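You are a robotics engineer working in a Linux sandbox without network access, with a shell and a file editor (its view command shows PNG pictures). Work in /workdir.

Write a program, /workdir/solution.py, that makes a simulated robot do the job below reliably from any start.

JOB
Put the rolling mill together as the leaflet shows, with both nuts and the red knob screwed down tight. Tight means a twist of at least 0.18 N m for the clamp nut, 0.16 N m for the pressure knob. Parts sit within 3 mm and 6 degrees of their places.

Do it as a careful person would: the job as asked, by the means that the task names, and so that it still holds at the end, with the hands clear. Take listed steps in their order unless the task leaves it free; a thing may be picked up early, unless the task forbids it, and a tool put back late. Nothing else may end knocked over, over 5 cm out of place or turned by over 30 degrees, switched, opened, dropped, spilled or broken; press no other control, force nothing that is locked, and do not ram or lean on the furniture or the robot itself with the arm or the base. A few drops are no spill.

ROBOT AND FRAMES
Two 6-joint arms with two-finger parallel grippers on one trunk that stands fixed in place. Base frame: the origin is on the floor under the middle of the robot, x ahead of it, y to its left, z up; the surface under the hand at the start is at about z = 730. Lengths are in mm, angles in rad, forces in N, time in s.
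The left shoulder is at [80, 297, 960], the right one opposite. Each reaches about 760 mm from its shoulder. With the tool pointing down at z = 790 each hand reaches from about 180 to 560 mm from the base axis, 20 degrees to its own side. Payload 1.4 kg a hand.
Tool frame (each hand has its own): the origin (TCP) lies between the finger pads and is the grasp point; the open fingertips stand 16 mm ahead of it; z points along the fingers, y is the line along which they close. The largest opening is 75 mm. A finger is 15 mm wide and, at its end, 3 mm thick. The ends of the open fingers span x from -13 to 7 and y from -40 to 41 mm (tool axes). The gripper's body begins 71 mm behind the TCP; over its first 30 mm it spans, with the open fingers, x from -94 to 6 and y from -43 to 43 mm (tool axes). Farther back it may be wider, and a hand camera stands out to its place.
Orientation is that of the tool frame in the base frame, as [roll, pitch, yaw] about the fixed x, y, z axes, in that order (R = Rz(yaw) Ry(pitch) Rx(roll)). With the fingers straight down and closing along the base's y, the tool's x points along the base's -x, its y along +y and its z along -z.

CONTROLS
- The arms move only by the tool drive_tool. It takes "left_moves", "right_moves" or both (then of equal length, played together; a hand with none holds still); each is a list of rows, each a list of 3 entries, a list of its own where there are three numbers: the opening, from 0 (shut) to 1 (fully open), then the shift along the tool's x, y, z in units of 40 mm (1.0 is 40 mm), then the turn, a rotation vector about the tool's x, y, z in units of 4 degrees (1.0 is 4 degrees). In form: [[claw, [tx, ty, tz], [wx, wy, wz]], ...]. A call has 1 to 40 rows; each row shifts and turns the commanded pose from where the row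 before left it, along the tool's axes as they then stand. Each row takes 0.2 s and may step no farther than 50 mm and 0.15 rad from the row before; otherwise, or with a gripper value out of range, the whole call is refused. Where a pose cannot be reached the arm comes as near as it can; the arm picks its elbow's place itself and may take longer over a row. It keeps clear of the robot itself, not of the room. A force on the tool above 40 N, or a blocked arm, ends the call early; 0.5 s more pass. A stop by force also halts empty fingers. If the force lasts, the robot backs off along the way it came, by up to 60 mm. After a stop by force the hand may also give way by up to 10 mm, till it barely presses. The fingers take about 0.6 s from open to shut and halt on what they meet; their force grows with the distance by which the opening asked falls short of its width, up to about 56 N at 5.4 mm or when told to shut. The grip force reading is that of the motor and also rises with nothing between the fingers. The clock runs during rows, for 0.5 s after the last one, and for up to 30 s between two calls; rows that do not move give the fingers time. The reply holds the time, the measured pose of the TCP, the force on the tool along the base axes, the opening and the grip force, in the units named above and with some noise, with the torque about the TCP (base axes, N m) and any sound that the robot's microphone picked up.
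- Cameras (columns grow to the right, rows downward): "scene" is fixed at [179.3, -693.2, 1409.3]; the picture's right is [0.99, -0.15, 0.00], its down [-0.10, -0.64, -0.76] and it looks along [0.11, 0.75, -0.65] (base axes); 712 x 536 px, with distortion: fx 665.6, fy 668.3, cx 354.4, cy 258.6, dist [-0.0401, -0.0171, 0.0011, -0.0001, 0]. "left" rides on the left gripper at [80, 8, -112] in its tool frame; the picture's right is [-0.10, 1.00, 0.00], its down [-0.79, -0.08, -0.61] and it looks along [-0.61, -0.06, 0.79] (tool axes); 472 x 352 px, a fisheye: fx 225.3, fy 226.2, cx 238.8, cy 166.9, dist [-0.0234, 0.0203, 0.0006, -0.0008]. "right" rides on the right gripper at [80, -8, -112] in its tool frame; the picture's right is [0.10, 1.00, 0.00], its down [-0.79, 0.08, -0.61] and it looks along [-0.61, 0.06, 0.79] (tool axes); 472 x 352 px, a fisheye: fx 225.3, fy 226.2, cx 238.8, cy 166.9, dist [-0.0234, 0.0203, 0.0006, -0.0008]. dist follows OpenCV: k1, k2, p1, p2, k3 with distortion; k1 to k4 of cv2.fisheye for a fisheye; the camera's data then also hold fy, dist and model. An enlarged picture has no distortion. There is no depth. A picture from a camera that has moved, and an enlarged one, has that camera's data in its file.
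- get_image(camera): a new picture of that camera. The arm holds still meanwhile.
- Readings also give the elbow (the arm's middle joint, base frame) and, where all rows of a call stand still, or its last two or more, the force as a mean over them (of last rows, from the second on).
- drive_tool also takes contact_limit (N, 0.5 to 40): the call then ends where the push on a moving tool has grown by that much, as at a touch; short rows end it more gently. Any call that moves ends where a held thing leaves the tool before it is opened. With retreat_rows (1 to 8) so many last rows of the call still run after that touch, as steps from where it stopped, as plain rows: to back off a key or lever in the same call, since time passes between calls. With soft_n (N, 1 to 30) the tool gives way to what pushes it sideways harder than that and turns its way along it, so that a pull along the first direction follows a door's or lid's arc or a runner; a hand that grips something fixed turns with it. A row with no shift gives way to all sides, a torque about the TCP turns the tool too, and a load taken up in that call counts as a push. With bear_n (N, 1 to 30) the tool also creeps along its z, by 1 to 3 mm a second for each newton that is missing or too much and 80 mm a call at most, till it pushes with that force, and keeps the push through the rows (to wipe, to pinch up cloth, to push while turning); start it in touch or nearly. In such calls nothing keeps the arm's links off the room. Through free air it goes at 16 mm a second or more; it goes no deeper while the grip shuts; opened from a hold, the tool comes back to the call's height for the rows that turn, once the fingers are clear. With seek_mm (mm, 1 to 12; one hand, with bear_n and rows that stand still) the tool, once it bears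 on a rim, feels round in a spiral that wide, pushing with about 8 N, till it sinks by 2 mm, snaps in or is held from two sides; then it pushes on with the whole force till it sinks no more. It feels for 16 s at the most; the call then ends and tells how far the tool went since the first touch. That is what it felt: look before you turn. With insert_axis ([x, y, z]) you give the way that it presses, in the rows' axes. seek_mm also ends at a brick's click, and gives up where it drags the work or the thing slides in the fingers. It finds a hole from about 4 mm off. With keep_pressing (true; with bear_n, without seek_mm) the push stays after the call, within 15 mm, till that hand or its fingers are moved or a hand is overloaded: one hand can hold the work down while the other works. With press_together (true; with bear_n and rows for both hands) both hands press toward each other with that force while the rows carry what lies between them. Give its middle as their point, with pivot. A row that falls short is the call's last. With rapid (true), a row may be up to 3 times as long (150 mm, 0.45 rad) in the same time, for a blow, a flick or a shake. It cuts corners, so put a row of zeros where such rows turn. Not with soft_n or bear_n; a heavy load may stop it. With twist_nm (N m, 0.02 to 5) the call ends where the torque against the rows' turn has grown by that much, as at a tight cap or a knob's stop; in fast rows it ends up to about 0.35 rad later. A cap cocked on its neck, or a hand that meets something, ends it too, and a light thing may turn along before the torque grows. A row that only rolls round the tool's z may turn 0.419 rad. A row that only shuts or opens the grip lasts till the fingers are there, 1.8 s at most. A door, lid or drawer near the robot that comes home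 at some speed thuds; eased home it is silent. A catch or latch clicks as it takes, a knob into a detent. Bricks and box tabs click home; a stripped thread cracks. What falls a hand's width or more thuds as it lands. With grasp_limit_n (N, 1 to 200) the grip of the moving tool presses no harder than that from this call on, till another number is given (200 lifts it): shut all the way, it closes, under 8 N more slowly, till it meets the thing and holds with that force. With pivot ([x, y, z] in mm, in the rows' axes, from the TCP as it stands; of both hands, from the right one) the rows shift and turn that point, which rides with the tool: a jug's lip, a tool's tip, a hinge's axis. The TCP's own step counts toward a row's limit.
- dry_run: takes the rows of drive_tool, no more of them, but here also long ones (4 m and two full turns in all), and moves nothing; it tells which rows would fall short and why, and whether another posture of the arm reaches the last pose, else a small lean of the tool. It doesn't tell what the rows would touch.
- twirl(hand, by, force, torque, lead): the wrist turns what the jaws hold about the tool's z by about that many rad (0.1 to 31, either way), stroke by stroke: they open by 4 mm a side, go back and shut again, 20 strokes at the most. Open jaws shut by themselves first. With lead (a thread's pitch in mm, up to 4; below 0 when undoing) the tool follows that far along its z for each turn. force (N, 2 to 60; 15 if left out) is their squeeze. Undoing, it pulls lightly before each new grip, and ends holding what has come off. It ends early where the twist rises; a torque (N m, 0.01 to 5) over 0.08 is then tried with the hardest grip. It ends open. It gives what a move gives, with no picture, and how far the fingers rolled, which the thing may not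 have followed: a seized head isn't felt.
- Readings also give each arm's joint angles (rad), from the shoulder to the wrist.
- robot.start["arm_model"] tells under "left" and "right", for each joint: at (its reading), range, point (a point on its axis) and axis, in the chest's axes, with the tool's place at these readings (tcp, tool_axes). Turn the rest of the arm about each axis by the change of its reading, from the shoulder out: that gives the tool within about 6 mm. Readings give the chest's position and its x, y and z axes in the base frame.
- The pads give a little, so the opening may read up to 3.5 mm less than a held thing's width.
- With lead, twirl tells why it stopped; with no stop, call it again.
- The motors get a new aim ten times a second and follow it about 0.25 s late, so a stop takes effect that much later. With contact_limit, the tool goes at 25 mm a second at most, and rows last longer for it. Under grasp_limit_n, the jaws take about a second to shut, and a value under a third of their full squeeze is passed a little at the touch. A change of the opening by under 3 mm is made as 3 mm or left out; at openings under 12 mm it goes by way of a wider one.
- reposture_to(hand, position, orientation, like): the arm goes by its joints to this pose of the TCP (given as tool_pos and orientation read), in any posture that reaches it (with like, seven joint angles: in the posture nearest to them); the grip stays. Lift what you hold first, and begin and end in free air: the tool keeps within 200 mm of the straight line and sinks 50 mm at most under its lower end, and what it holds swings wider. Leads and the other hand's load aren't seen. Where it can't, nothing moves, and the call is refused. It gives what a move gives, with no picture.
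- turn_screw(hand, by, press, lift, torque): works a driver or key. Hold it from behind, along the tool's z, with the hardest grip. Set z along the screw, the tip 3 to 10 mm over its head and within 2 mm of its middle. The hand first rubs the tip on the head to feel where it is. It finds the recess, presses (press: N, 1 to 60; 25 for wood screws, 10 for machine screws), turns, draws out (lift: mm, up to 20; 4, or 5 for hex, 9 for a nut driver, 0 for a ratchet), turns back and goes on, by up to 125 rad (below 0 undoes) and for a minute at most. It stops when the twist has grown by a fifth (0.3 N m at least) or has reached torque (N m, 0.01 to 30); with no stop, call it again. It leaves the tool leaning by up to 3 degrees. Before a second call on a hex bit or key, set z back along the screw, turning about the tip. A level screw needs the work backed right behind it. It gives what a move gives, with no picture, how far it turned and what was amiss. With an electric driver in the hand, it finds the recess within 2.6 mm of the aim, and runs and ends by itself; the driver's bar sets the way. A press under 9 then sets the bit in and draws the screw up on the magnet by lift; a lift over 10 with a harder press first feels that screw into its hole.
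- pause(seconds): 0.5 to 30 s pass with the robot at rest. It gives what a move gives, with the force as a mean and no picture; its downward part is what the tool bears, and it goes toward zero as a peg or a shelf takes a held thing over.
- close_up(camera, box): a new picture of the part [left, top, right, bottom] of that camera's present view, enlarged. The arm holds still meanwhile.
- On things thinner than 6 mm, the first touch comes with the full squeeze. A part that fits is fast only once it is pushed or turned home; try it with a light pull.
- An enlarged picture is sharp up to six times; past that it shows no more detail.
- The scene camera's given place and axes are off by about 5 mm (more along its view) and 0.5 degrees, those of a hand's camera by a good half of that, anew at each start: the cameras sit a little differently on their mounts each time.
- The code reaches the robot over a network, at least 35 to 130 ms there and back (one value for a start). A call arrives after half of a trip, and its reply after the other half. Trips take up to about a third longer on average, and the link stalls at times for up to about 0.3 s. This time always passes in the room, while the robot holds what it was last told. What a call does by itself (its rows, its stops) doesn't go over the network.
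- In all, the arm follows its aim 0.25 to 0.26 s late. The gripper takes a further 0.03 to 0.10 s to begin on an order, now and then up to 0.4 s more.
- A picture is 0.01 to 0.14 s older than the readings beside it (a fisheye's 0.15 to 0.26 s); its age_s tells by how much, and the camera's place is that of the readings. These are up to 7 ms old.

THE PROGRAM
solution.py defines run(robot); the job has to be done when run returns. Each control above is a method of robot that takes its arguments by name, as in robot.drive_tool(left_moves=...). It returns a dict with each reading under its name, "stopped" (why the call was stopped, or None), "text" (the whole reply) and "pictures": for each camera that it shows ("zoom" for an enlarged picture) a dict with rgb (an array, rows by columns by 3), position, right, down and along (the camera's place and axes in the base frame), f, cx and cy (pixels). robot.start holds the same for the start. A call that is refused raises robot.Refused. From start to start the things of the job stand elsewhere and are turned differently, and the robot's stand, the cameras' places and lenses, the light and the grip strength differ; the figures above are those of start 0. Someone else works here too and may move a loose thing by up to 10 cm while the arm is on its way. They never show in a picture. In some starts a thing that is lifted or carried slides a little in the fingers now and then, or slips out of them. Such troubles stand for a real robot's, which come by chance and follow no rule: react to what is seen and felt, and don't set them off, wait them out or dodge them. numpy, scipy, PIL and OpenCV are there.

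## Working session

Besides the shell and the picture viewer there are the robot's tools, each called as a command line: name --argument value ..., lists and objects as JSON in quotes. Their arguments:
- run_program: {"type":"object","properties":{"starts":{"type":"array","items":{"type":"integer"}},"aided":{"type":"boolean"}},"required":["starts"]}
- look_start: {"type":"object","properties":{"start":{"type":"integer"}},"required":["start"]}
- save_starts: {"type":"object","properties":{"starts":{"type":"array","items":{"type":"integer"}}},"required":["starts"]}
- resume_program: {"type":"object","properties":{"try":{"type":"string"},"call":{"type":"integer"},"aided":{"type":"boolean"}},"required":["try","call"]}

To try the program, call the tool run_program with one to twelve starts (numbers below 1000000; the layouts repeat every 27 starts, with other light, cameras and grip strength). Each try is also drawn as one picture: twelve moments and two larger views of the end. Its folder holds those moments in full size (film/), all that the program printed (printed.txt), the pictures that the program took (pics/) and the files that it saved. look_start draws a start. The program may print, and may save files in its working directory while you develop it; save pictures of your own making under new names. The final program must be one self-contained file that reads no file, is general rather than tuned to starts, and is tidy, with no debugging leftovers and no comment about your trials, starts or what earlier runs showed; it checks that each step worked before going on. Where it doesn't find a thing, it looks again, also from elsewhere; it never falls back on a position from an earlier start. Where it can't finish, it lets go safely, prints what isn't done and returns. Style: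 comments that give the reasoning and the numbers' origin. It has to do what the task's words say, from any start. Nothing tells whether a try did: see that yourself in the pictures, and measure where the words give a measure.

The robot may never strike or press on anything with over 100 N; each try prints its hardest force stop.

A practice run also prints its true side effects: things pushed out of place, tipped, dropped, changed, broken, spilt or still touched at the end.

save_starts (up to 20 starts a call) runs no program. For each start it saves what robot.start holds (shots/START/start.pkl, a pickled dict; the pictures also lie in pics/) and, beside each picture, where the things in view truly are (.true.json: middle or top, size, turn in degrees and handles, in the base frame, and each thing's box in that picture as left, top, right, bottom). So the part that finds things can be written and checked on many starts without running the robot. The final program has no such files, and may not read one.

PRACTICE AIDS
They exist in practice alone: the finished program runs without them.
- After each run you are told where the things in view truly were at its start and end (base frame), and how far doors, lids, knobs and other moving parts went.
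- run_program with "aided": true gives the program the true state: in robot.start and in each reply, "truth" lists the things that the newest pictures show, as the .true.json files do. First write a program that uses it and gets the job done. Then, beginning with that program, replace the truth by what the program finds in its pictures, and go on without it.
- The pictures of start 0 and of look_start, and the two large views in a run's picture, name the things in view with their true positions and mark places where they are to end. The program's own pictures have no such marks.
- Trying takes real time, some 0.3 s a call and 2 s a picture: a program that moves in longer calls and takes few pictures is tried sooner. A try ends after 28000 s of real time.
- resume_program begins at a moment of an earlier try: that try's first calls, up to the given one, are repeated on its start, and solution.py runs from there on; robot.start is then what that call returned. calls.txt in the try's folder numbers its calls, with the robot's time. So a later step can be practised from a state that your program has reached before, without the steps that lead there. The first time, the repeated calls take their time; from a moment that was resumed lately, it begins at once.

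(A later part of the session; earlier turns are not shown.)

run_program --starts '[136,142,143,147,153,154,158,160]'

```text
start 136: the program ran to its end; ended at 2768 s after 1101 calls; force stops 0; side effects: none; picture: runs/035_start136/film.png
truly, at the start (base frame, mm): short bearing block middle [382.0, 393.0, 748.0], turned -81.0 degrees; short bearing block middle [433.0, -41.0, 748.0], turned 95.0 degrees; tall bearing block middle [227.0, 33.0, 756.0], turned 89.0 degrees; tall bearing block middle [444.0, 196.0, 756.0], turned 58.0 degrees; plain roller middle [201.0, 277.0, 756.0], turned 73.0 degrees; dimpled roller middle [311.0, 296.0, 756.0], turned -90.0 degrees; pressure yoke middle [532.0, -322.0, 743.0], turned 31.0 degrees; bridge plate middle [316.0, -163.0, 752.0], turned -90.0 degrees; steel gear middle [590.0, -138.0, 747.0], turned -64.0 degrees; steel gear middle [297.0, -53.0, 756.0], turned 52.0 degrees; gear guard middle [401.0, -218.0, 789.0], turned -90.0 degrees; hand wheel middle [518.0, -6.0, 745.0], turned -180.0 degrees; feed rest middle [232.0, 113.0, 770.0], turned 65.0 degrees; clamp nut middle [434.0, 138.0, 746.0], turned 42.0 degrees; clamp nut middle [530.0, 241.0, 737.0], turned 178.0 degrees; pressure knob middle [432.0, -103.0, 752.0], turned 75.0 degrees
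truly, at the end (base frame, mm): short bearing block middle [352.0, 127.0, 788.0], turned -90.0 degrees; short bearing block middle [352.0, 39.0, 788.0], turned 90.0 degrees; tall bearing block middle [351.0, 127.0, 815.0], turned 90.0 degrees; tall bearing block middle [351.0, 39.0, 815.0], turned 90.0 degrees; plain roller middle [352.0, 83.0, 791.0], turned -91.0 degrees; dimpled roller middle [351.0, 72.0, 825.0], turned -90.0 degrees; pressure yoke middle [351.0, 83.0, 845.0], turned 90.0 degrees; bridge plate middle [352.0, 83.0, 866.0], turned -90.0 degrees; steel gear middle [351.0, 17.0, 790.0], turned 89.0 degrees; gear guard middle [352.0, 12.0, 801.0], turned -90.0 degrees; hand wheel middle [352.0, 152.0, 790.0], turned -91.0 degrees; feed rest middle [303.0, 84.0, 782.0], turned 90.0 degrees; clamp nut middle [372.0, 39.0, 878.0], turned 144.0 degrees; clamp nut middle [330.0, 127.0, 878.0], turned -5.0 degrees; pressure knob middle [352.0, 83.0, 885.0], turned -129.0 degrees
the short bearing block is not where it was
the right arm was stopped: out of reach
the feed rest does not sit in its place
The mill is together, and its nuts and knob are tight.

start 142: the program ran to its end; ended at 3139 s after 1246 calls; force stops 0; side effects: none; picture: runs/035_start142/film.png
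truly, at the start (base frame, mm): short bearing block middle [402.0, 409.0, 748.0], turned -5.0 degrees; short bearing block middle [623.0, 100.0, 744.0], turned -73.0 degrees; tall bearing block middle [489.0, 299.0, 756.0], turned -143.0 degrees; tall bearing block middle [500.0, 406.0, 756.0], turned 78.0 degrees; plain roller middle [338.0, 445.0, 756.0], turned 95.0 degrees; dimpled roller middle [492.0, 554.0, 747.0], turned 74.0 degrees; pressure yoke middle [513.0, -292.0, 743.0], turned -48.0 degrees; bridge plate middle [416.0, -113.0, 752.0], turned -90.0 degrees; steel gear middle [558.0, -3.0, 756.0], turned 115.0 degrees; steel gear middle [441.0, -7.0, 756.0], turned 107.0 degrees; gear guard middle [650.0, -215.0, 780.0], turned 167.0 degrees; hand wheel middle [432.0, 313.0, 749.0], turned -30.0 degrees; feed rest middle [623.0, 312.0, 761.0], turned -140.0 degrees; clamp nut middle [540.0, 196.0, 746.0], turned -46.0 degrees; clamp nut middle [514.0, -63.0, 746.0], turned 50.0 degrees; pressure knob middle [653.0, 44.0, 743.0], turned -57.0 degrees
truly, at the end (base frame, mm): short bearing block middle [452.0, 89.0, 788.0], turned -90.0 degrees; tall bearing block middle [452.0, 178.0, 815.0], turned -90.0 degrees; tall bearing block middle [452.0, 89.0, 815.0], turned 90.0 degrees; plain roller middle [452.0, 134.0, 791.0], turned -90.0 degrees; dimpled roller middle [452.0, 123.0, 825.0], turned -90.0 degrees; pressure yoke middle [452.0, 133.0, 845.0], turned 90.0 degrees; bridge plate middle [451.0, 133.0, 866.0], turned -90.0 degrees; steel gear middle [452.0, 68.0, 825.0], turned 90.0 degrees; steel gear middle [452.0, 70.0, 790.0], turned 90.0 degrees; gear guard middle [451.0, 61.0, 801.0], turned -90.0 degrees; hand wheel middle [452.0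, 203.0, 790.0], turned -90.0 degrees; feed rest middle [403.0, 133.0, 782.0], turned -90.0 degrees; clamp nut middle [431.0, 178.0, 878.0], turned -54.0 degrees; clamp nut middle [473.0, 89.0, 878.0], turned 42.0 degrees; pressure knob middle [451.0, 133.0, 885.0], turned 52.0 degrees
the right arm cannot follow a straight line there
the right arm cannot follow a straight line there
the right arm cannot follow a straight line there
the right arm was stopped: stopped in row 8 (right hand): the held thing left the tool; the commanded pose is now the measured one
the right arm cannot follow a straight line there
the hand did not get round the gear guard
the pressure knob is not where it was
The mill is together, and its nuts and knob are tight.

start 143: the program ran to its end; ended at 2694 s after 1124 calls; force stops 0; side effects: none; picture: runs/035_start143/film.png
truly, at the start (base frame, mm): short bearing block middle [416.0, 447.0, 739.0], turned -114.0 degrees; short bearing block middle [320.0, 143.0, 748.0], turned 171.0 degrees; tall bearing block middle [653.0, 307.0, 747.0], turned 59.0 degrees; tall bearing block middle [442.0, 189.0, 756.0], turned -174.0 degrees; plain roller middle [558.0, 95.0, 756.0], turned -73.0 degrees; dimpled roller middle [359.0, 356.0, 756.0], turned 146.0 degrees; pressure yoke middle [329.0, -101.0, 752.0], turned -60.0 degrees; bridge plate middle [416.0, -163.0, 752.0], turned -90.0 degrees; steel gear middle [444.0, -55.0, 756.0], turned -114.0 degrees; steel gear middle [548.0, -222.0, 756.0], turned 2.0 degrees; gear guard middle [519.0, -326.0, 780.0], turned -162.0 degrees; hand wheel middle [594.0, 460.0, 740.0], turned 10.0 degrees; feed rest middle [566.0, 319.0, 770.0], turned -123.0 degrees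; clamp nut middle [639.0, -159.0, 737.0], turned -174.0 degrees; clamp nut middle [620.0, -218.0, 742.0], turned -87.0 degrees; pressure knob middle [605.0, -293.0, 743.0], turned -123.0 degrees
truly, at the end (base frame, mm): short bearing block middle [452.0, 39.0, 788.0], turned -90.0 degrees; short bearing block middle [452.0, 127.0, 788.0], turned -90.0 degrees; tall bearing block middle [452.0, 128.0, 815.0], turned 90.0 degrees; tall bearing block middle [452.0, 39.0, 815.0], turned -90.0 degrees; plain roller middle [452.0, 83.0, 791.0], turned -90.0 degrees; dimpled roller middle [452.0, 73.0, 825.0], turned -90.0 degrees; pressure yoke middle [452.0, 84.0, 845.0], turned -90.0 degrees; bridge plate middle [451.0, 83.0, 866.0], turned -90.0 degrees; steel gear middle [451.0, 19.0, 790.0], turned -90.0 degrees; steel gear middle [452.0, 20.0, 825.0], turned 90.0 degrees; gear guard middle [451.0, 12.0, 801.0], turned -90.0 degrees; hand wheel middle [452.0, 152.0, 790.0], turned -90.0 degrees; feed rest middle [402.0, 84.0, 782.0], turned -89.0 degrees; clamp nut middle [430.0, 128.0, 878.0], turned -118.0 degrees; clamp nut middle [472.0, 39.0, 878.0], turned 124.0 degrees; pressure knob middle [451.0, 83.0, 885.0], turned -172.0 degrees
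the left arm cannot follow a straight line there
The mill is together, and its nuts and knob are tight.

start 147: the program ran to its end; ended at 2571 s after 1088 calls; force stops 0; side effects: none; picture: runs/035_start147/film.png
truly, at the start (base frame, mm): short bearing block middle [486.0, 417.0, 748.0], turned -90.0 degrees; short bearing block middle [585.0, 307.0, 748.0], turned 45.0 degrees; tall bearing block middle [577.0, 234.0, 756.0], turned 90.0 degrees; tall bearing block middle [569.0, 374.0, 756.0], turned -78.0 degrees; plain roller middle [343.0, 357.0, 756.0], turned -90.0 degrees; dimpled roller middle [530.0, 521.0, 747.0], turned 166.0 degrees; pressure yoke middle [343.0, 6.0, 752.0], turned 176.0 degrees; bridge plate middle [416.0, -113.0, 752.0], turned -90.0 degrees; steel gear middle [545.0, 145.0, 756.0], turned -59.0 degrees; steel gear middle [461.0, -18.0, 756.0], turned -149.0 degrees; gear guard middle [564.0, 36.0, 789.0], turned -170.0 degrees; hand wheel middle [288.0, 177.0, 747.0], turned 0.0 degrees; feed rest middle [308.0, 99.0, 770.0], turned 164.0 degrees; clamp nut middle [313.0, -66.0, 746.0], turned -162.0 degrees; clamp nut middle [624.0, 115.0, 737.0], turned 152.0 degrees; pressure knob middle [557.0, -197.0, 752.0], turned 127.0 degrees
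truly, at the end (base frame, mm): short bearing block middle [452.0, 89.0, 788.0], turned -90.0 degrees; short bearing block middle [453.0, 177.0, 788.0], turned 90.0 degrees; tall bearing block middle [453.0, 177.0, 815.0], turned 90.0 degrees; tall bearing block middle [452.0, 89.0, 815.0], turned -90.0 degrees; plain roller middle [453.0, 134.0, 791.0], turned 90.0 degrees; dimpled roller middle [453.0, 123.0, 825.0], turned -90.0 degrees; pressure yoke middle [452.0, 134.0, 845.0], turned 90.0 degrees; bridge plate middle [453.0, 134.0, 866.0], turned -90.0 degrees; steel gear middle [453.0, 69.0, 790.0], turned -90.0 degrees; gear guard middle [452.0, 61.0, 801.0], turned -90.0 degrees; hand wheel middle [453.0, 201.0, 790.0], turned -90.0 degrees; feed rest middle [403.0, 134.0, 782.0], turned 90.0 degrees; clamp nut middle [473.0, 89.0, 878.0], turned 21.0 degrees; clamp nut middle [431.0, 177.0, 878.0], turned 161.0 degrees; pressure knob middle [453.0, 134.0, 885.0], turned -145.0 degrees
the hand did not get round the hand wheel
The mill is together, and its nuts and knob are tight.

start 153: the program ran to its end; ended at 3341 s after 1385 calls; force stops 0; side effects: none; picture: runs/035_start153/film.png
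truly, at the start (base frame, mm): short bearing block middle [486.0, 317.0, 748.0], turned -90.0 degrees; short bearing block middle [353.0, -88.0, 748.0], turned 95.0 degrees; tall bearing block middle [650.0, 237.0, 747.0], turned 117.0 degrees; tall bearing block middle [652.0, 299.0, 747.0], turned -178.0 degrees; plain roller middle [343.0, 257.0, 756.0], turned -90.0 degrees; dimpled roller middle [411.0, 275.0, 756.0], turned -90.0 degrees; pressure yoke middle [319.0, -190.0, 752.0], turned 103.0 degrees; bridge plate middle [416.0, -213.0, 752.0], turned -90.0 degrees; steel gear middle [647.0, 187.0, 737.0], turned -158.0 degrees; steel gear middle [338.0, 80.0, 756.0], turned -163.0 degrees; gear guard middle [512.0, -371.0, 744.0], turned 62.0 degrees; hand wheel middle [620.0, 11.0, 742.0], turned 180.0 degrees; feed rest middle [540.0, 10.0, 770.0], turned 80.0 degrees; clamp nut middle [592.0, 73.0, 746.0], turned -93.0 degrees; clamp nut middle [346.0, -42.0, 746.0], turned -23.0 degrees; pressure knob middle [501.0, -101.0, 753.0], turned -111.0 degrees
truly, at the end (base frame, mm): short bearing block middle [454.0, 78.0, 788.0], turned 90.0 degrees; short bearing block middle [453.0, -11.0, 788.0], turned 89.0 degrees; tall bearing block middle [453.0, -11.0, 815.0], turned 89.0 degrees; tall bearing block middle [454.0, 78.0, 815.0], turned 89.0 degrees; plain roller middle [454.0, 33.0, 791.0], turned -91.0 degrees; dimpled roller middle [453.0, 23.0, 825.0], turned -91.0 degrees; pressure yoke middle [454.0, 34.0, 845.0], turned 89.0 degrees; bridge plate middle [453.0, 33.0, 866.0], turned -91.0 degrees; steel gear middle [452.0, -30.0, 825.0], turned -91.0 degrees; steel gear middle [453.0, -32.0, 790.0], turned -91.0 degrees; gear guard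 middle [453.0, -38.0, 801.0], turned -91.0 degrees; hand wheel middle [454.0, 102.0, 790.0], turned -91.0 degrees; feed rest middle [404.0, 34.0, 782.0], turned 89.0 degrees; clamp nut middle [474.0, -11.0, 878.0], turned -85.0 degrees; clamp nut middle [433.0, 78.0, 878.0], turned -21.0 degrees; pressure knob middle [453.0, 33.0, 885.0], turned 125.0 degrees
the hand did not get round the hand wheel
the hand did not get round the clamp nut
The mill is together, and its nuts and knob are tight.

start 154: the program ran to its end; ended at 2767 s after 1150 calls; force stops 0; side effects: none; picture: runs/035_start154/film.png
truly, at the start (base frame, mm): short bearing block middle [395.0, 498.0, 739.0], turned -57.0 degrees; short bearing block middle [468.0, 266.0, 748.0], turned -173.0 degrees; tall bearing block middle [416.0, 302.0, 756.0], turned -144.0 degrees; tall bearing block middle [215.0, 283.0, 742.0], turned -165.0 degrees; plain roller middle [293.0, 357.0, 756.0], turned -90.0 degrees; dimpled roller middle [249.0, 118.0, 756.0], turned 93.0 degrees; pressure yoke middle [353.0, -12.0, 752.0], turned 174.0 degrees; bridge plate middle [366.0, -113.0, 752.0], turned -90.0 degrees; steel gear middle [580.0, 10.0, 747.0], turned -89.0 degrees; steel gear middle [299.0, 95.0, 756.0], turned 175.0 degrees; gear guard middle [509.0, -115.0, 789.0], turned -172.0 degrees; hand wheel middle [539.0, 432.0, 749.0], turned -2.0 degrees; feed rest middle [527.0, 241.0, 770.0], turned 127.0 degrees; clamp nut middle [315.0, -263.0, 737.0], turned -71.0 degrees; clamp nut middle [626.0, -91.0, 737.0], turned 175.0 degrees; pressure knob middle [572.0, -200.0, 746.0], turned 134.0 degrees
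truly, at the end (base frame, mm): short bearing block middle [402.0, 90.0, 788.0], turned -90.0 degrees; short bearing block middle [402.0, 178.0, 788.0], turned 90.0 degrees; tall bearing block middle [402.0, 90.0, 815.0], turned -90.0 degrees; tall bearing block middle [402.0, 178.0, 815.0], turned 90.0 degrees; plain roller middle [402.0, 134.0, 791.0], turned 90.0 degrees; dimpled roller middle [401.0, 122.0, 825.0], turned -90.0 degrees; pressure yoke middle [402.0, 134.0, 845.0], turned 90.0 degrees; bridge plate middle [402.0, 134.0, 866.0], turned -90.0 degrees; steel gear middle [402.0, 69.0, 790.0], turned -90.0 degrees; gear guard middle [402.0, 62.0, 801.0], turned -90.0 degrees; hand wheel middle [402.0, 202.0, 790.0], turned -90.0 degrees; feed rest middle [353.0, 134.0, 782.0], turned -90.0 degrees; clamp nut middle [423.0, 90.0, 878.0], turned 104.0 degrees; clamp nut middle [381.0, 178.0, 878.0], turned -144.0 degrees; pressure knob middle [402.0, 134.0, 885.0], turned -174.0 degrees
the hand wheel does not sit in its place
the pressure knob does not sit in its place
The mill is together, and its nuts and knob are tight.

start 158: the program ran to its end; ended at 3025 s after 1259 calls; force stops 0; side effects: none; picture: runs/035_start158/film.png
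truly, at the start (base frame, mm): short bearing block middle [486.0, 351.0, 748.0], turned -27.0 degrees; short bearing block middle [543.0, 129.0, 748.0], turned 60.0 degrees; tall bearing block middle [476.0, 136.0, 756.0], turned -66.0 degrees; tall bearing block middle [333.0, 137.0, 756.0], turned 166.0 degrees; plain roller middle [343.0, 257.0, 756.0], turned -90.0 degrees; dimpled roller middle [474.0, 243.0, 756.0], turned -9.0 degrees; pressure yoke middle [326.0, -306.0, 748.0], turned 170.0 degrees; bridge plate middle [416.0, -213.0, 752.0], turned -90.0 degrees; steel gear middle [627.0, -193.0, 747.0], turned 170.0 degrees; steel gear middle [318.0, -29.0, 756.0], turned 129.0 degrees; gear guard middle [544.0, -45.0, 789.0], turned 171.0 degrees; hand wheel middle [675.0, 349.0, 740.0], turned 73.0 degrees; feed rest middle [633.0, 5.0, 761.0], turned -84.0 degrees; clamp nut middle [283.0, -102.0, 742.0], turned -90.0 degrees; clamp nut middle [428.0, -382.0, 737.0], turned 51.0 degrees; pressure knob middle [351.0, -210.0, 752.0], turned -76.0 degrees
truly, at the end (base frame, mm): short bearing block middle [451.0, -10.0, 788.0], turned -90.0 degrees; short bearing block middle [452.0, 78.0, 788.0], turned 90.0 degrees; tall bearing block middle [451.0, 78.0, 815.0], turned -90.0 degrees; tall bearing block middle [451.0, -11.0, 815.0], turned 90.0 degrees; plain roller middle [452.0, 34.0, 791.0], turned -90.0 degrees; dimpled roller middle [451.0, 22.0, 825.0], turned -90.0 degrees; pressure yoke middle [451.0, 34.0, 845.0], turned -90.0 degrees; bridge plate middle [451.0, 33.0, 866.0], turned -90.0 degrees; steel gear middle [452.0, -31.0, 790.0], turned 90.0 degrees; gear guard middle [452.0, -38.0, 801.0], turned -90.0 degrees; hand wheel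 middle [451.0, 102.0, 790.0], turned -90.0 degrees; feed rest middle [402.0, 34.0, 782.0], turned -90.0 degrees; clamp nut middle [430.0, 78.0, 878.0], turned 164.0 degrees; clamp nut middle [472.0, -10.0, 878.0], turned 109.0 degrees; pressure knob middle [451.0, 33.0, 885.0], turned -129.0 degrees
the left arm was stopped: stopped in row 7 (left hand): the held thing left the tool; the commanded pose is now the measured one
the left arm cannot follow a straight line there
the left arm cannot follow a straight line there
the left arm cannot follow a straight line there
the left arm cannot follow a straight line there
the left arm cannot follow a straight line there
the left arm cannot follow a straight line there
the left arm cannot follow a straight line there
the hand did not get round the clamp nut
the hand did not get round the pressure knob
The mill is together, and its nuts and knob are tight.

start 160: the program ran to its end; ended at 3082 s after 1241 calls; force stops 0; side effects: none; picture: runs/035_start160/film.png
truly, at the start (base frame, mm): short bearing block middle [324.0, 495.0, 739.0], turned -172.0 degrees; short bearing block middle [183.0, 257.0, 745.0], turned 71.0 degrees; tall bearing block middle [311.0, 229.0, 756.0], turned -110.0 degrees; tall bearing block middle [387.0, 563.0, 747.0], turned -37.0 degrees; plain roller middle [399.0, 375.0, 756.0], turned 81.0 degrees; dimpled roller middle [311.0, 346.0, 756.0], turned -90.0 degrees; pressure yoke middle [469.0, 1.0, 752.0], turned -8.0 degrees; bridge plate middle [316.0, -113.0, 752.0], turned -90.0 degrees; steel gear middle [407.0, -211.0, 756.0], turned 3.0 degrees; steel gear middle [451.0, 107.0, 756.0], turned -20.0 degrees; gear guard middle [231.0, -199.0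, 789.0], turned 91.0 degrees; hand wheel middle [511.0, 325.0, 748.0], turned -180.0 degrees; feed rest middle [491.0, 499.0, 761.0], turned 160.0 degrees; clamp nut middle [439.0, -260.0, 737.0], turned -177.0 degrees; clamp nut middle [480.0, 207.0, 746.0], turned -166.0 degrees; pressure knob middle [479.0, -205.0, 752.0], turned -22.0 degrees
truly, at the end (base frame, mm): short bearing block middle [352.0, 90.0, 788.0], turned 90.0 degrees; short bearing block middle [352.0, 178.0, 788.0], turned 90.0 degrees; tall bearing block middle [352.0, 178.0, 815.0], turned -90.0 degrees; tall bearing block middle [352.0, 89.0, 815.0], turned -90.0 degrees; plain roller middle [352.0, 133.0, 791.0], turned -90.0 degrees; dimpled roller middle [352.0, 123.0, 825.0], turned -90.0 degrees; pressure yoke middle [352.0, 133.0, 845.0], turned -90.0 degrees; bridge plate middle [352.0, 134.0, 866.0], turned -90.0 degrees; steel gear middle [352.0, 69.0, 825.0], turned -90.0 degrees; steel gear middle [352.0, 68.0, 790.0], turned 90.0 degrees; gear guard middle [352.0, 61.0, 801.0], turned -90.0 degrees; hand wheel middle [352.0, 202.0, 790.0], turned -91.0 degrees; feed rest middle [303.0, 134.0, 782.0], turned 90.0 degrees; clamp nut middle [331.0, 178.0, 878.0], turned -170.0 degrees; clamp nut middle [373.0, 89.0, 878.0], turned 162.0 degrees; pressure knob middle [352.0, 134.0, 885.0], turned -162.0 degrees
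the left arm was stopped: stopped in row 8 (left hand): the held thing left the tool; the commanded pose is now the measured one
the pressure knob is not where it was
The mill is together, and its nuts and knob are tight.
```

```bash
cd /workdir; rm -rf dev/src035; cp -r src dev/src035; for d in runs/035_start*; do echo "== $d"; awk '$2=="STEP"{s=$3} $2=="SETBACK"{print s": "$0} $2=="jam"{j[s]++} END{for(k in j) printf "jam[%s]=%d ",k,j[k]; print ""}' $d/log.txt | cut -c1-110; done; sed -n '/def drive/,$p' src/d_robot.py
```

```text
== runs/035_start136
1: c127 SETBACK the short bearing block is not where it was
4: c258 SETBACK the right arm was stopped: out of reach
11: c693 SETBACK the feed rest does not sit in its place

== runs/035_start142
-1: c96 SETBACK the right arm cannot follow a straight line there
1: c143 SETBACK the right arm cannot follow a straight line there
8: c471 SETBACK the right arm cannot follow a straight line there
8: c489 SETBACK the right arm was stopped: stopped in row 8 (right hand): the held thing left the tool; the co
8: c502 SETBACK the right arm cannot follow a straight line there
9: c591 SETBACK the hand did not get round the gear guard
15: c1117 SETBACK the pressure knob is not where it was
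jam[2]=1 
== runs/035_start143
10: c512 SETBACK the left arm cannot follow a straight line there
jam[9]=1 jam[15]=1 
== runs/035_start147
10: c565 SETBACK the hand did not get round the hand wheel
jam[15]=5 
== runs/035_start153
-1: c104 SETBACK the hand did not get round the hand wheel
13: c1049 SETBACK the hand did not get round the clamp nut
jam[3]=2 jam[11]=2 
== runs/035_start154
10: c650 SETBACK the hand wheel does not sit in its place
15: c1113 SETBACK the pressure knob does not sit in its place

== runs/035_start158
4: c281 SETBACK the left arm was stopped: stopped in row 7 (left hand): the held thing left the tool; the comm
11: c579 SETBACK the left arm cannot follow a straight line there
11: c586 SETBACK the left arm cannot follow a straight line there
11: c595 SETBACK the left arm cannot follow a straight line there
11: c608 SETBACK the left arm cannot follow a straight line there
11: c615 SETBACK the left arm cannot follow a straight line there
11: c624 SETBACK the left arm cannot follow a straight line there
11: c633 SETBACK the left arm cannot follow a straight line there
14: c941 SETBACK the hand did not get round the clamp nut
15: c1111 SETBACK the hand did not get round the pressure knob
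jam[1]=1 jam[15]=3 
== runs/035_start160
3: c391 SETBACK the left arm was stopped: stopped in row 8 (left hand): the held thing left the tool; the comm
15: c1110 SETBACK the pressure knob is not where it was
jam[15]=1 
    def drive(self, commands, **options):
        """Sends joint commands, one for each 0.2 s.  The robot rounds rows to two decimals; so does this."""
        rows = []
        for goal in forward(np.array(commands), self.side)[0]:
            distance, angle = gap(self.aim, goal)
            for left in range(max(1, math.ceil(distance / 48), math.ceil(angle / 8.2)), 0, -1):
                step = inv(self.aim) @ between(self.aim, goal, 1 / left)
                shift, turn = np.round(step[:3, 3] / 40, 2), np.round(np.degrees(rotvec(step[:3, :3])) / 4, 2)
                self.aim = self.aim @ pose(rot(np.radians(4 * turn)), 40 * shift)
                rows.append([self.asked_opening / FULL_OPENING, shift.tolist(), turn.tolist()])
        for first in range(0, len(rows), 40):
            self.read(self.robot.drive_tool(**{self.name + '_moves': rows[first:first + 40]}, **options))
            if self.reply['stopped'] or 'out of reach' in self.reply['text']:
                # A call that is cut short leaves both arms' commands near their readings, but not just on them.
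                for arm in (self.partner, self):
                    arm.read(self.reply)
                    arm.aim, arm.aim_known = arm.reading, False
                raise Setback(f'the {self.name} arm was stopped: {self.reply["stopped"] or "out of reach"}')

    def regain_aim(self):
        """In free air: a move to a pose given outright makes the commanded pose known again."""
        if not self.aim_known:
            self.partner.drive([self.partner.q])            # so it is no matter whether its command is reset as well
            T = forward(np.clip(self.q + self.lead(self.q), LIMITS[0] + 0.02, LIMITS[1] - 0.02), self.side)[0]
            angles = [math.atan2(T[2, 1], T[2, 2]), -math.asin(T[2, 0]), math.atan2(T[1, 0], T[0, 0])]
            self.read(self.robot.reposture_to(hand=self.name, position=T[:3, 3].tolist(), orientation=angles,
                                              like=self.reply[self.name + '_joint angles']))
            self.aim, self.aim_known = T, True

    def follow(self, path, rest=3, **options):
        """Runs along joint angles; each joint's command leads by what its friction holds it back.

        The wrist takes about a second to catch up, so some rows of rest follow before anything is looked at."""
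        path = np.vstack([self.q, path])
        k = np.arange(1, len(path))
        trend = path[np.minimum(k + 1, len(path) - 1)] - path[np.maximum(k - 3, 0)]
        commands = path[1:] + [self.lead(q) for q in path[1:]] + FRICTION * np.clip(trend / 0.004, -1, 1)
        self.drive(np.clip([*commands, *[commands[-1]] * rest], LIMITS[0] + 0.005, LIMITS[1] - 0.005), **options)

    def twist(self, path, torque):
        """Runs along joint angles with a turning thing in the hand; True if that stopped it with this torque."""
        try:
            self.follow(path, 0, twist_nm=torque)
        except Setback as stop:
            if 'torque grew' not in str(stop):
                raise
        return bool(self.reply['stopped'])

    def line(self, goal, step=8.0, partly=False):
        """Joint angles along the straight way to a tool pose, step mm (or step / 3 degrees) apart."""
        start = self.tool()
        distance, angle = gap(start, goal)
        n = max(2, math.ceil(max(distance, 3 * angle) / step))
        path = np.vstack([self.q, self.reach(np.array([between(start, goal, k / n) for k in range(1, n + 1)]))])
        possible = np.cumprod((joint_room(path[1:]) > -0.02) & (abs(np.diff(path, axis=0)).max(1) < 0.5)).sum()
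        if possible < n and not partly:
            raise Setback(f'the {self.name} arm cannot follow a straight line there')
        return path[1:possible + 1] if possible else path[:1]

    def glide(self, goal, step=8.0, rest=3):
        self.follow(self.line(goal, step), rest)

    def settle(self, goal, swings=6, size=1.8):
        """Comes to rest within about 1 mm of a pose, where plain moves stick up to 10 mm off.

        The joints swing about the goal with fading strokes, so friction cannot hold them to one side.
        What error stays is sag, and is allowed for from then on."""
        q = self.shake(goal, swings, size)
        note('SAG', self.name, self.held and self.held.kind.name, (q * 1000).round().tolist(), ((self.lead(q) + q - self.q) * 1000).round(1).tolist())
        self.sag = np.clip(self.sag + (0.7 if joint_distance(q, self.q) > 5 else 0.3) * (q - self.q), -0.03, 0.03)

    def shake(self, goal, swings=5, size=1.8):
        q, n = self.line(goal)[-1], 4 * swings
        wave = np.r_[0, np.linspace(size, 0.7, n) * np.sin(np.arange(1, n + 1) * np.pi / 2), 0]
        # Neighbouring joints swing against each other, which keeps the tool's own swing small.
        self.drive(q + self.lead(q) + np.outer(wave, FRICTION * [1, 1, -1, -1, -1, 1]))
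        return q

    def jaws(self, opening, rows=4, **options):
        """Sets the opening (mm) with the arm at rest and its springs slack."""
        self.asked_opening = float(np.clip(opening, 0, FULL_OPENING))
        self.sag = EMPTY_SAG
        self.drive([self.q + self.sag] * rows, **options)

    def lead(self, q):
        """How far the command must lead the joints against their sag and the weight of what is held."""
        if self.held is None:
            return self.sag
        height = (self.tool(q + np.vstack([np.zeros(6), 1e-4 * np.eye(6)])) @ self.held.grip)[:, 2, 3]
        return self.sag + (height[1:] - height[0]) / 1e-4 * 9.81e-6 * self.held.kind.grams / SPRING

    # -- seeing

    def camera(self, q=None):
        return self.tool(q) @ self.mount

    def fisheye(self, points, q=None):
        """Where points fall in the camera's plain picture (its small distortion does not matter here)."""
        x = apply(inv(self.camera(q)), points)
        sideways = norm(x[:, :2], axis=1, keepdims=True) + 1e-9
        angle = np.arctan2(sideways, x[:, 2:])
        return self.lens['f'] * angle * x[:, :2] / sideways + [self.lens['cx'], self.lens['cy']]

    def look(self, points, widest=300):
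        """An enlarged picture that just holds the points."""
        pixels = self.fisheye(np.asarray(points))
        size = np.array(self.lens['rgb'].shape[1::-1])
        low, high = np.clip(pixels.min(0), 0, size - 1), np.clip(pixels.max(0), 0, size - 1)
        half = np.clip((high - low) / 2, 30, widest / 2)
        middle = np.clip((low + high) / 2, half, size - 1 - half)
        corners = np.r_[middle - half, middle + half].round().astype(int).tolist()
        picture = self.robot.close_up(camera=self.name, box=corners)['pictures']['zoom']
        view = View(picture)
        view.q, view.opening = backward(view.T @ inv(self.given_mount), self.side), self.opening
        self.q = view.q
        self.place_view(view)
        return view

    def place_view(self, view):
        """Gives a view the pose that the present calibration says it was taken from."""
        T = self.tool(view.q)
        view.T = T @ self.mount
        view.blockers = [(GRIPPER_BODY, T)] + [(FINGERS[s], T @ pose(p=Y * s * view.opening / 2)) for s in BOTH]
```

```bash
cd /workdir && cat dev/lg.sh; sh dev/lg.sh 035_start158 565 660 | cut -c1-170 | head -70
```

```text
#!/bin/sh
# lg.sh RUN FROM TO [grep -v pattern]: log between call numbers
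awk -v a=$2 -v b=$3 '{n=substr($1,2)+0} n>=a && n<=b' /workdir/runs/$1/log.txt | grep -v "${4:-SAG}" | sed 's/array//g; s/  */ /g; s/\[ /[/g; s/ \]/]/g' | cut -c1-${W:-170} | uniq
c565 fit #240 0.70 446.03 [-0. -0. -0.1 0. 0. -0.]
c566 bearing #241 0.73 769.24 [-0.4 0.1 -0.6 -0. 0.1 -0.1]
c566 end [-0.5 0.3 -0.9 -0.3 0.2 0.8]
c570 bearing #242 0.75 752.77 [2.2 2.2 1. 0.1 -0.1 0.4]
c571 fit #243 0.71 511.11 [-1. 0.8 -1. 0.1 0. 1.1]
c571 measure 0.71 511.11 [-1.1 1.1 -0.1 0.1 0. 1.1] 0.87
c571 STEP 11 feed rest real 1625 cpu 247 sim 1368 {'drive_tool': 997, 'close_up': 179, 'reposture_to': 1}
c575 inspect #244
c575 inspect #245
c575 found [183. -26. 23.] 63.76 [('feed rest', ([183., -30., 23.]), ([0., -0., 1.]))] 1631
c575 route feed rest l tilt60 x[-0. 0.5 -0.9] w34+22 s0 @[181. -18. 44.] > l tilt60 x[-0.4 0.2 -0.9] w34+22 s0 @[29. 286. 53.]
c577 fit #246 0.84 239.22 [1.1 -4.1 -1.7 2.9 0.8 -1.]
c579 fit #247 0.62 239.61 [-2.1 -6.3 0.3 0.7 0.7 -1.5]
c579 near [0.1 3.5 5.7]
c579 SETBACK the left arm cannot follow a straight line there
c584 inspect #248
c584 inspect #249
c584 found [182. -41. 22.] 63.76 [('feed rest', ([186., -29., 23.]), ([0., -0., 1.]))] 1663
c584 route feed rest l tilt46 x[-0.7 -0.1 -0.7] w56+19 s0 @[200. -27. 42.] > l tilt45 x[-0.4 0.6 -0.7] w56+19 s0 @[-93. -153. 51.]
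c586 fit #250 0.77 501.15 [-2.2 -22.3 0.6 0.4 -0.3 -1.6]
c586 SETBACK the left arm cannot follow a straight line there
c591 inspect #251
c591 inspect #252
c591 found [183. -51. 24.] 63.76 [('feed rest', ([185., -28., 23.]), ([0., -0., 1.]))] 1688
c591 route feed rest l tilt60 x[-0. 0.5 -0.9] w34+22 s0 @[182. 9. 44.] > l tilt60 x[-0. 0.5 -0.9] w34+22 s0 @[-100. -104. 53.]
c593 fit #253 0.86 273.83 [-1.6 -6.3 -1.6 1.8 0.1 -1.1]
c595 fit #254 0.77 238.12 [-1. -6. 0.9 -0.5 -0.2 -1.8]
c595 near [3. 2.5 5.3]
c595 SETBACK the left arm cannot follow a straight line there
c600 inspect #255
c600 inspect #256
c600 found [183. -40. 22.] 63.76 [('feed rest', ([185., -31., 23.]), ([0., -0., 1.]))] 1717
c600 route feed rest l tilt68 x[-0. 0.4 -0.9] w34+22 s0 @[182. -10. 58.] > l tilt68 x[-0. 0.4 -0.9] w34+22 s0 @[-100. -119. 67.]
c602 fit #257 0.88 300.01 [0.5 4.5 -0.4 -1.5 0.6 0.2]
c604 fit #258 0.89 271.22 [-1.8 -4.2 -0.6 2.2 0.2 -0.3]
c604 near [0.8 1.1 4.8]
c606 fit #259 0.78 273.92 [-1. -1.8 -0.1 -0.3 -0.4 -3.1]
c606 near [1.9 0.5 2.7]
c608 fit #260 0.72 274.88 [1.1 -3. 1. -0. -0.7 -2.1]
c608 near [2.6 1.4 3.1]
c608 SETBACK the left arm cannot follow a straight line there
c613 inspect #261
c613 inspect #262
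c613 found [184. -36. 23.] 63.76 [('feed rest', ([184., -32., 23.]), ([0., -0., 1.]))] 1752
c613 route feed rest l tilt46 x[-0.7 -0.1 -0.7] w56+19 s0 @[199. -30. 42.] > l tilt45 x[-0.4 0.6 -0.7] w56+19 s0 @[-93. -153. 51.]
c615 fit #263 0.78 494.60 [-0.6 -20.6 0.8 0.3 -0.4 -1.4]
c615 SETBACK the left arm cannot follow a straight line there
c620 inspect #264
c620 inspect #265
c620 found [184. -52. 24.] 63.76 [('feed rest', ([185., -28., 23.]), ([0., -0., 1.]))] 1781
c620 route feed rest l tilt60 x[-0. 0.5 -0.9] w34+22 s0 @[181. 9. 44.] > l tilt60 x[-0. 0.5 -0.9] w34+22 s0 @[-100. -104. 53.]
c622 fit #266 0.86 274.35 [-1.5 -5.3 -1.6 1.9 0.1 -1.5]
c624 fit #267 0.73 267.32 [-1.8 -3.5 1.6 -1. -0.2 -2.6]
c624 near [2.1 1.2 3.5]
c624 SETBACK the left arm cannot follow a straight line there
c629 inspect #268
c629 inspect #269
c629 found [182. -36. 23.] 63.76 [('feed rest', ([185., -31., 23.]), ([0., -0., 1.]))] 1811
c629 route feed rest l tilt60 x[-0. 0.5 -0.9] w34+22 s0 @[183. -23. 45.] > l tilt60 x[-0.4 0.2 -0.9] w34+22 s0 @[33. 284. 54.]
c631 fit #270 0.82 268.23 [-0.6 -4.9 -1.3 2.2 0.6 -0.6]
c633 fit #271 0.72 269.74 [-1.8 -7.1 0.1 2.7 0.2 -1.8]
c633 near [1. 2.7 6.]
c633 SETBACK the left arm cannot follow a straight line there
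c638 inspect #272
c638 inspect #273
c638 found [182. -43. 22.] 63.76 [('feed rest', ([186., -28., 23.]), ([0., -0., 1.]))] 1837
c638 route feed rest l tilt61 x[-0.5 -0. -0.9] w56+19 s0 @[199. -27. 53.] > l tilt60 x[-0.4 0.2 -0.9] w56+19 s0 @[-88. -147. 62.]
c640 fit #274 0.86 493.16 [-1.7 -0.6 -0. -0. 0.2 0.]
c642 fit #275 0.87 423.81 [-0.5 -1. 0.1 -0.2 -0. -0.6]
c642 near [2.5 0.6 0.4]
```

```bash
cd /workdir && for r in "142 80 100" "142 130 146" "142 458 506" "143 500 514"; do set -- $r; echo "== $r"; sh dev/lg.sh 035_start$1 $2 $3 "inspect" | cut -c1-170 | head -30; done
```

```text
== 142 80 100
c86 survey 15 missing ['feed rest'] 119 342
c86 STEP -1 pressure knob real 342 cpu 65 sim 207 {'drive_tool': 102, 'close_up': 30}
c91 found [204. -88. 3.] 48.77 [('pressure knob', ([203., -93., 4.]), ([-0.9, -0.4, 0.3]))] 374
c91 route pressure knob r tilt36 x[0.8 -0.6 -0.1] w36+9 s0 @[210. -115. 19.] > r tilt15 x[-0.6 -0.7 -0.2] w36+22 s0 @[-133. -188. 29.]
c94 fit #19 0.67 397.58 [4.6 3.8 0.7 -0.8 -0.6 -0.2]
c96 fit #20 0.68 390.09 [1.9 3.8 3.1 -0.1 0. 0.3]
c96 near [0.7 1.5 2.9]
c96 SETBACK the right arm cannot follow a straight line there
c97 STEP 0 short bearing block real 399 cpu 78 sim 284 {'drive_tool': 139, 'close_up': 33}
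== 142 130 146
c131 bearing #35 0.78 1421.53 [-0.3 -0.2 0.1 -0. 0. -0.]
c132 fit #36 0.86 130.02 [-1.4 0.4 0.2 0. 0.5 -0.2]
c132 measure 0.86 130.02 [-0.1 0.4 -0.3 0. 0.5 -0.2] -1.37
c132 STEP 1 short bearing block real 488 cpu 88 sim 362 {'drive_tool': 205, 'close_up': 45}
c136 found [172. -34. 5.] 41.58 [('short bearing block', ([173., -34., 5.]), ([0. , 0.4, 0.9]))] 498
c136 route short bearing block r tilt44 x[-0.8 0. -0.6] w24+9 s0 @[160. -42. 14.] > r tilt39 x[0. -0.8 -0.6] w24+22 s0 @[-120. -15. 19.]
c139 fit #39 0.80 332.50 [0.4 0.5 -0.7 0.5 0.8 0.3]
c141 fit #40 0.81 327.29 [1.5 1.8 1.7 -0. 0.1 0.1]
c141 near [1.2 0.1 2.4]
c143 fit #41 0.80 323.39 [3.5 6.4 4.3 0.2 -0.2 1.2]
c143 near [1. 2.9 5.2]
c143 SETBACK the right arm cannot follow a straight line there
== 142 458 506
c458 bearing #185 0.76 802.22 [0.6 -0.4 0.9 0. -0. -0.1]
c458 end [0.5 1.1 -0.1 -0.4 -0.1 -0.1]
c462 bearing #186 0.74 987.98 [1.7 -2.4 0.1 -0. -0.1 -0.2]
c463 fit #187 0.90 395.91 [0.5 0.9 -0.4 -0.4 0. 0.2]
c463 measure 0.90 395.91 [0.5 0.5 -0.2 -0.4 0. 0.2] 0.44
c463 STEP 8 steel gear real 1384 cpu 228 sim 1172 {'drive_tool': 822, 'close_up': 133}
c467 found [107. -137. 19.] 37.91 [('steel gear', ([108., -138., 19.]), ([-0.1, -0. , 1.]))] 1393
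c467 route steel gear r tilt46 x[0.4 -0.6 -0.7] w37+14 s0 @[112. -148. 21.] > r tilt45 x[-0. -0.7 -0.7] w37+16 s0 @[-0. -76. 89.]
c469 fit #190 0.78 422.26 [9. 4.5 1.7 -0.7 -0.3 0.4]
c471 fit #191 0.80 426.12 [1.1 4.8 1.8 -0. 0. 0.6]
c471 near [0.6 3.8 2.4]
c471 SETBACK the right arm cannot follow a straight line there
c476 found [118. -129. 22.] 37.91 [('steel gear', ([112., -135., 19.]), ([-0.3, -0. , 0.9]))] 1415
c476 route steel gear r tilt25 x[-0.8 -0.4 -0.4] w14+22 s0 @[105. -138. 26.] > r tilt0 x[-0.9 0.5 -0.] w14+22 s0 @[-113. -138. 29.]
c478 fit #194 0.91 515.41 [-5.6 -0.2 -3. 0.1 0.1 -0.1]
c480 fit #195 0.93 395.42 [0.9 -0.9 0.1 0.1 0. 0.]
c480 near [1.9 0.4 3.2]
c482 fit #196 0.93 393.30 [3. -1.7 0. 0. 0. -0.1]
c482 near [2.6 2.1 2.9]
c483 SAG right None [551.0, 1138.0, 948.0, 560.0, -30.0, -109.0] [-1.3, 5.0, 4.1, -1.2, 2.2, 2.0]
c484 fit #197 0.93 391.41 [-1.2 0.4 1.2 -0.1 -0. -0.1]
c484 near [5.5 0.2 2.2]
c485 SAG right None [554.0, 1132.0, 955.0, 559.0, -33.0, -111.0] [0.2, -0.1, 7.3, -7.0, -1.1, 1.1]
c486 fit #198 0.92 393.04 [0.1 0.4 -0.2 0. 0. 0.1]
c486 near [1.2 0.1 1.2]
c487 width 13.80 14.10
c489 REPLY drive_tool stopped in row 8 (right hand): the held thing left the tool; the commanded pose is now the measured one ['stopped in row 8 (right hand): the held th
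c489 SETBACK the right arm was stopped: stopped in row 8 (right hand): the held thing left the tool; the commanded pose is now the measured one
c492 REPLY reposture_to None []
c496 found [114. -134. 19.] 37.91 [('steel gear', ([104., -139., 19.]), ([-0.1, -0. , 1.]))] 1459
== 143 500 514
c504 bearing #215 0.80 884.07 [-0.8 0.9 -0.6 -0.1 -0. 0.4]
c505 fit #216 0.97 309.04 [-0.6 0.3 -0.8 0.5 -0.1 -0.1]
c505 measure 0.97 309.04 [-0.7 0.1 -0.7 0.5 -0.1 -0.1] 0.28
c505 STEP 10 hand wheel real 1428 cpu 211 sim 1169 {'drive_tool': 868, 'close_up': 161}
c510 found [143. 381. 1.] 53.53 [('hand wheel', ([142., 379., 1.]), ([-0., -1., 0.]))] 1440
c510 route hand wheel l tilt29 x[0.4 -0.8 0.5] w71+4 s0 @[142. 378. 12.] > l tilt60 x[0. 0.5 -0.9] w71+4 s0 @[0. 79. 51.]
c512 fit #219 0.75 506.37 [12.1 1.8 7. -0.8 -1.4 -0.]
c512 SETBACK the left arm cannot follow a straight line there
```

```bash
cd /workdir && sed -n 1,100p src/d_robot.py | grep -v "^$" | head -95; grep -n "^ *58[5-6]\|^ *57[6-9]" runs/035_start158/calls.txt | cut -c1-200; ls runs/035_start158/pics | grep "^58[0-9]"
```

```text
# ----------------------------------------------------------------------------------------------
# The arms.  Joints are [yaw, shoulder, elbow, wrist pitch, wrist swing, roll]; lengths and limits
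# are those of robot.start["arm_model"].
# ----------------------------------------------------------------------------------------------
LIMITS = np.array([[-2.0, -1.536, 0.35, -1.536, -1.536, -2.059], [2.0, 2.059, 3.054, 1.536, 1.536, 2.059]])
UPPER_ARM, FOREARM, FOREARM_BEND, WRIST_LINK = 264.0, math.hypot(245, 60), math.atan2(60, 245), 74.1
WRIST_TO_TCP = np.array([44, 0, 166.3])
DOWN = np.diag([-1.0, 1.0, -1.0])
FULL_OPENING = 75.0
# How far each moving joint trails its command (rad), measured by driving it to and fro.
FRICTION = np.array([7.5, 21.5, 16.5, 11.5, 11, 12]) * 1e-3
# The middle of that band lies this far from the command when the hand is empty.
EMPTY_SAG = np.array([0, -1.5, -3.5, 0, 0, 0]) * 1e-3
# Newton metres that bend each joint by a radian: they give the sag under a load.
SPRING = np.array([80, 80, 80, 10, 10, 10])
# The beam that both arms stand on, and the pole behind it, in the base frame.
BENCH = Shape([box(-80, 162, -442, 442, 798, 862), box(-80, 0, -40, 40, 862, 2000)], step=900)
def turns_about(axis, angle):
    R = np.zeros(np.shape(angle) + (3, 3))
    i, j = (axis + 1) % 3, (axis + 2) % 3
    R[..., axis, axis] = 1
    R[..., i, i] = R[..., j, j] = np.cos(angle)
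    R[..., j, i], R[..., i, j] = np.sin(angle), -np.sin(angle)
    return R
def forward(q, side):
    """Tool poses for joint angles (one set or many), and the elbow, wrist pitch axis and wrist."""
    yaw, shoulder, elbow, pitch, sway, roll = np.moveaxis(np.asarray(q), -1, 0)
    fore, tilt = shoulder + elbow - FOREARM_BEND, shoulder + elbow + pitch - np.pi
    out = np.cumsum([20 + UPPER_ARM * np.sin(shoulder), FOREARM * np.sin(fore), -WRIST_LINK * np.sin(tilt)], 0)
    up = np.cumsum([960 + UPPER_ARM * np.cos(shoulder), FOREARM * np.cos(fore), -WRIST_LINK * np.cos(tilt)], 0)
    places = np.stack([60 + out * np.cos(yaw), 300 * side + out * np.sin(yaw), up], -1)
    T = np.zeros(np.shape(yaw) + (4, 4))
    T[..., :3, :3] = turns_about(2, yaw) @ turns_about(1, tilt) @ turns_about(0, sway) @ turns_about(2, roll) @ DOWN
    T[..., :3, 3], T[..., 3, 3] = places[2] + T[..., :3, :3] @ WRIST_TO_TCP, 1
    return T, places
def backward(T, side):
    """Joint angles, elbow up, for tool poses (one or many); where the arm is too short, the elbow is past its limit."""
    wrist = T[..., :3, 3] - T[..., :3, :3] @ WRIST_TO_TCP - [60, 300 * side, 960]
    yaw = np.arctan2(wrist[..., 1], wrist[..., 0])
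    M = turns_about(2, -yaw) @ T[..., :3, :3] @ DOWN
    tilt = np.arctan2(M[..., 0, 2], M[..., 2, 2])
    out = np.hypot(wrist[..., 0], wrist[..., 1]) - 20 + WRIST_LINK * np.sin(tilt)
    up = wrist[..., 2] + WRIST_LINK * np.cos(tilt)
    bend = np.arccos(np.clip((out ** 2 + up ** 2 - UPPER_ARM ** 2 - FOREARM ** 2) / (2 * UPPER_ARM * FOREARM), -1, 1))
    shoulder = np.arctan2(out, up) - np.arctan2(FOREARM * np.sin(bend), UPPER_ARM + FOREARM * np.cos(bend))
    pitch = (tilt - shoulder - bend - FOREARM_BEND) % (2 * np.pi) - np.pi
    return np.stack([yaw, shoulder, bend + FOREARM_BEND, pitch, -np.arcsin(np.clip(M[..., 1, 2], -1, 1)),
                     np.arctan2(M[..., 1, 0], M[..., 1, 1])], -1)
def joint_room(q):
    """Least distance (rad) of any joint from its limits."""
    return np.minimum(q - LIMITS[0], LIMITS[1] - q).min(-1)
# ----------------------------------------------------------------------------------------------
# The gripper, in its tool frame, measured from close-up pictures.  A finger is a wedge; each row
# below is a cut through it: z, least x, most x, inner face and back (from the middle of the pad).
# ----------------------------------------------------------------------------------------------
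FINGER_CUTS = np.array([(16, -3, 4.9, -0.3, 2.3), (14.7, -5.3, 6.5, -0.2, 2.8), (-5, -23.2, 6.5, 0.7, 5.8),
                        (-18, -34.5, 6.5, 1.3, 9.4), (-30, -44.7, 6.5, 1.8, 14.7), (-45, -62.7, 6.5, 2.5, 21),
                        (-55, -94, 6.5, 3, 24.2), (-63, -94, 6.5, 3.3, 24.2)])
GRIPPER_BODY = Shape([box(-94, 6, -43, 43, -101, -71), box(-90, 8, -38, 38, -71, -62)], step=50)
def finger_pieces(side, opening=0.0):
    cuts = [box(x0, x1, side * (y0 + opening / 2), side * (y1 + opening / 2), z, z)
            for z, x0, x1, y0, y1 in FINGER_CUTS]
    return [np.vstack(cuts[:3])] + [np.vstack(cuts[k:k + 2]) for k in range(2, len(cuts) - 1)]
def finger_cut(z):
    return [np.interp(z, FINGER_CUTS[::-1, 0], FINGER_CUTS[::-1, k]) for k in range(1, 5)]
def gripper_skin():
    """Balls (x, y, z, radius, side of the finger they move with) that cover the gripper and its camera."""
    balls = []
    for z in np.r_[16, 14.7, 11:-20:-4, -24:-63:-6.5]:
        x0, x1, y0, y1 = finger_cut(z)
        across = np.linspace(x0, x1, 2 + int((x1 - x0) / (4 if z > -20 else 7)))
        rim = [(x, y) for x in across for y in (y0, y1)] + [(x, (y0 + y1) / 2) for x in (x0, x1) if y1 - y0 > 8]
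        balls += [(x, s * y, z, 0, s) for x, y in rim for s in BOTH]
    balls += [(x, y, -66, 6, 0) for x in np.linspace(-87, 2, 9) for y in np.linspace(-36, 36, 7)]
    balls += [(x, y, -87, 14, 0) for x in np.linspace(-82, -6, 5) for y in (-31, -10, 10, 31)]
    balls += [(-44, 0, z, 33, 0) for z in (-115, -135, -155)]
    balls += [(x, 0, -122, 10, 0) for x in np.arange(-5, 70, 12)] + [(84, y, -118, 22, 0) for y in (-7, 7)]
    return np.array(balls, float)
576:576 1392.9 s drive_tool
577:577 1393.0 s close_up
578:578 1395.1 s drive_tool
579:579 1395.2 s close_up
585:585 1421.2 s drive_tool
586:586 1421.3 s close_up
582_zoom.json
582_zoom.png
584_zoom.json
584_zoom.png
586_zoom.json
586_zoom.png
588_zoom.json
588_zoom.png
```

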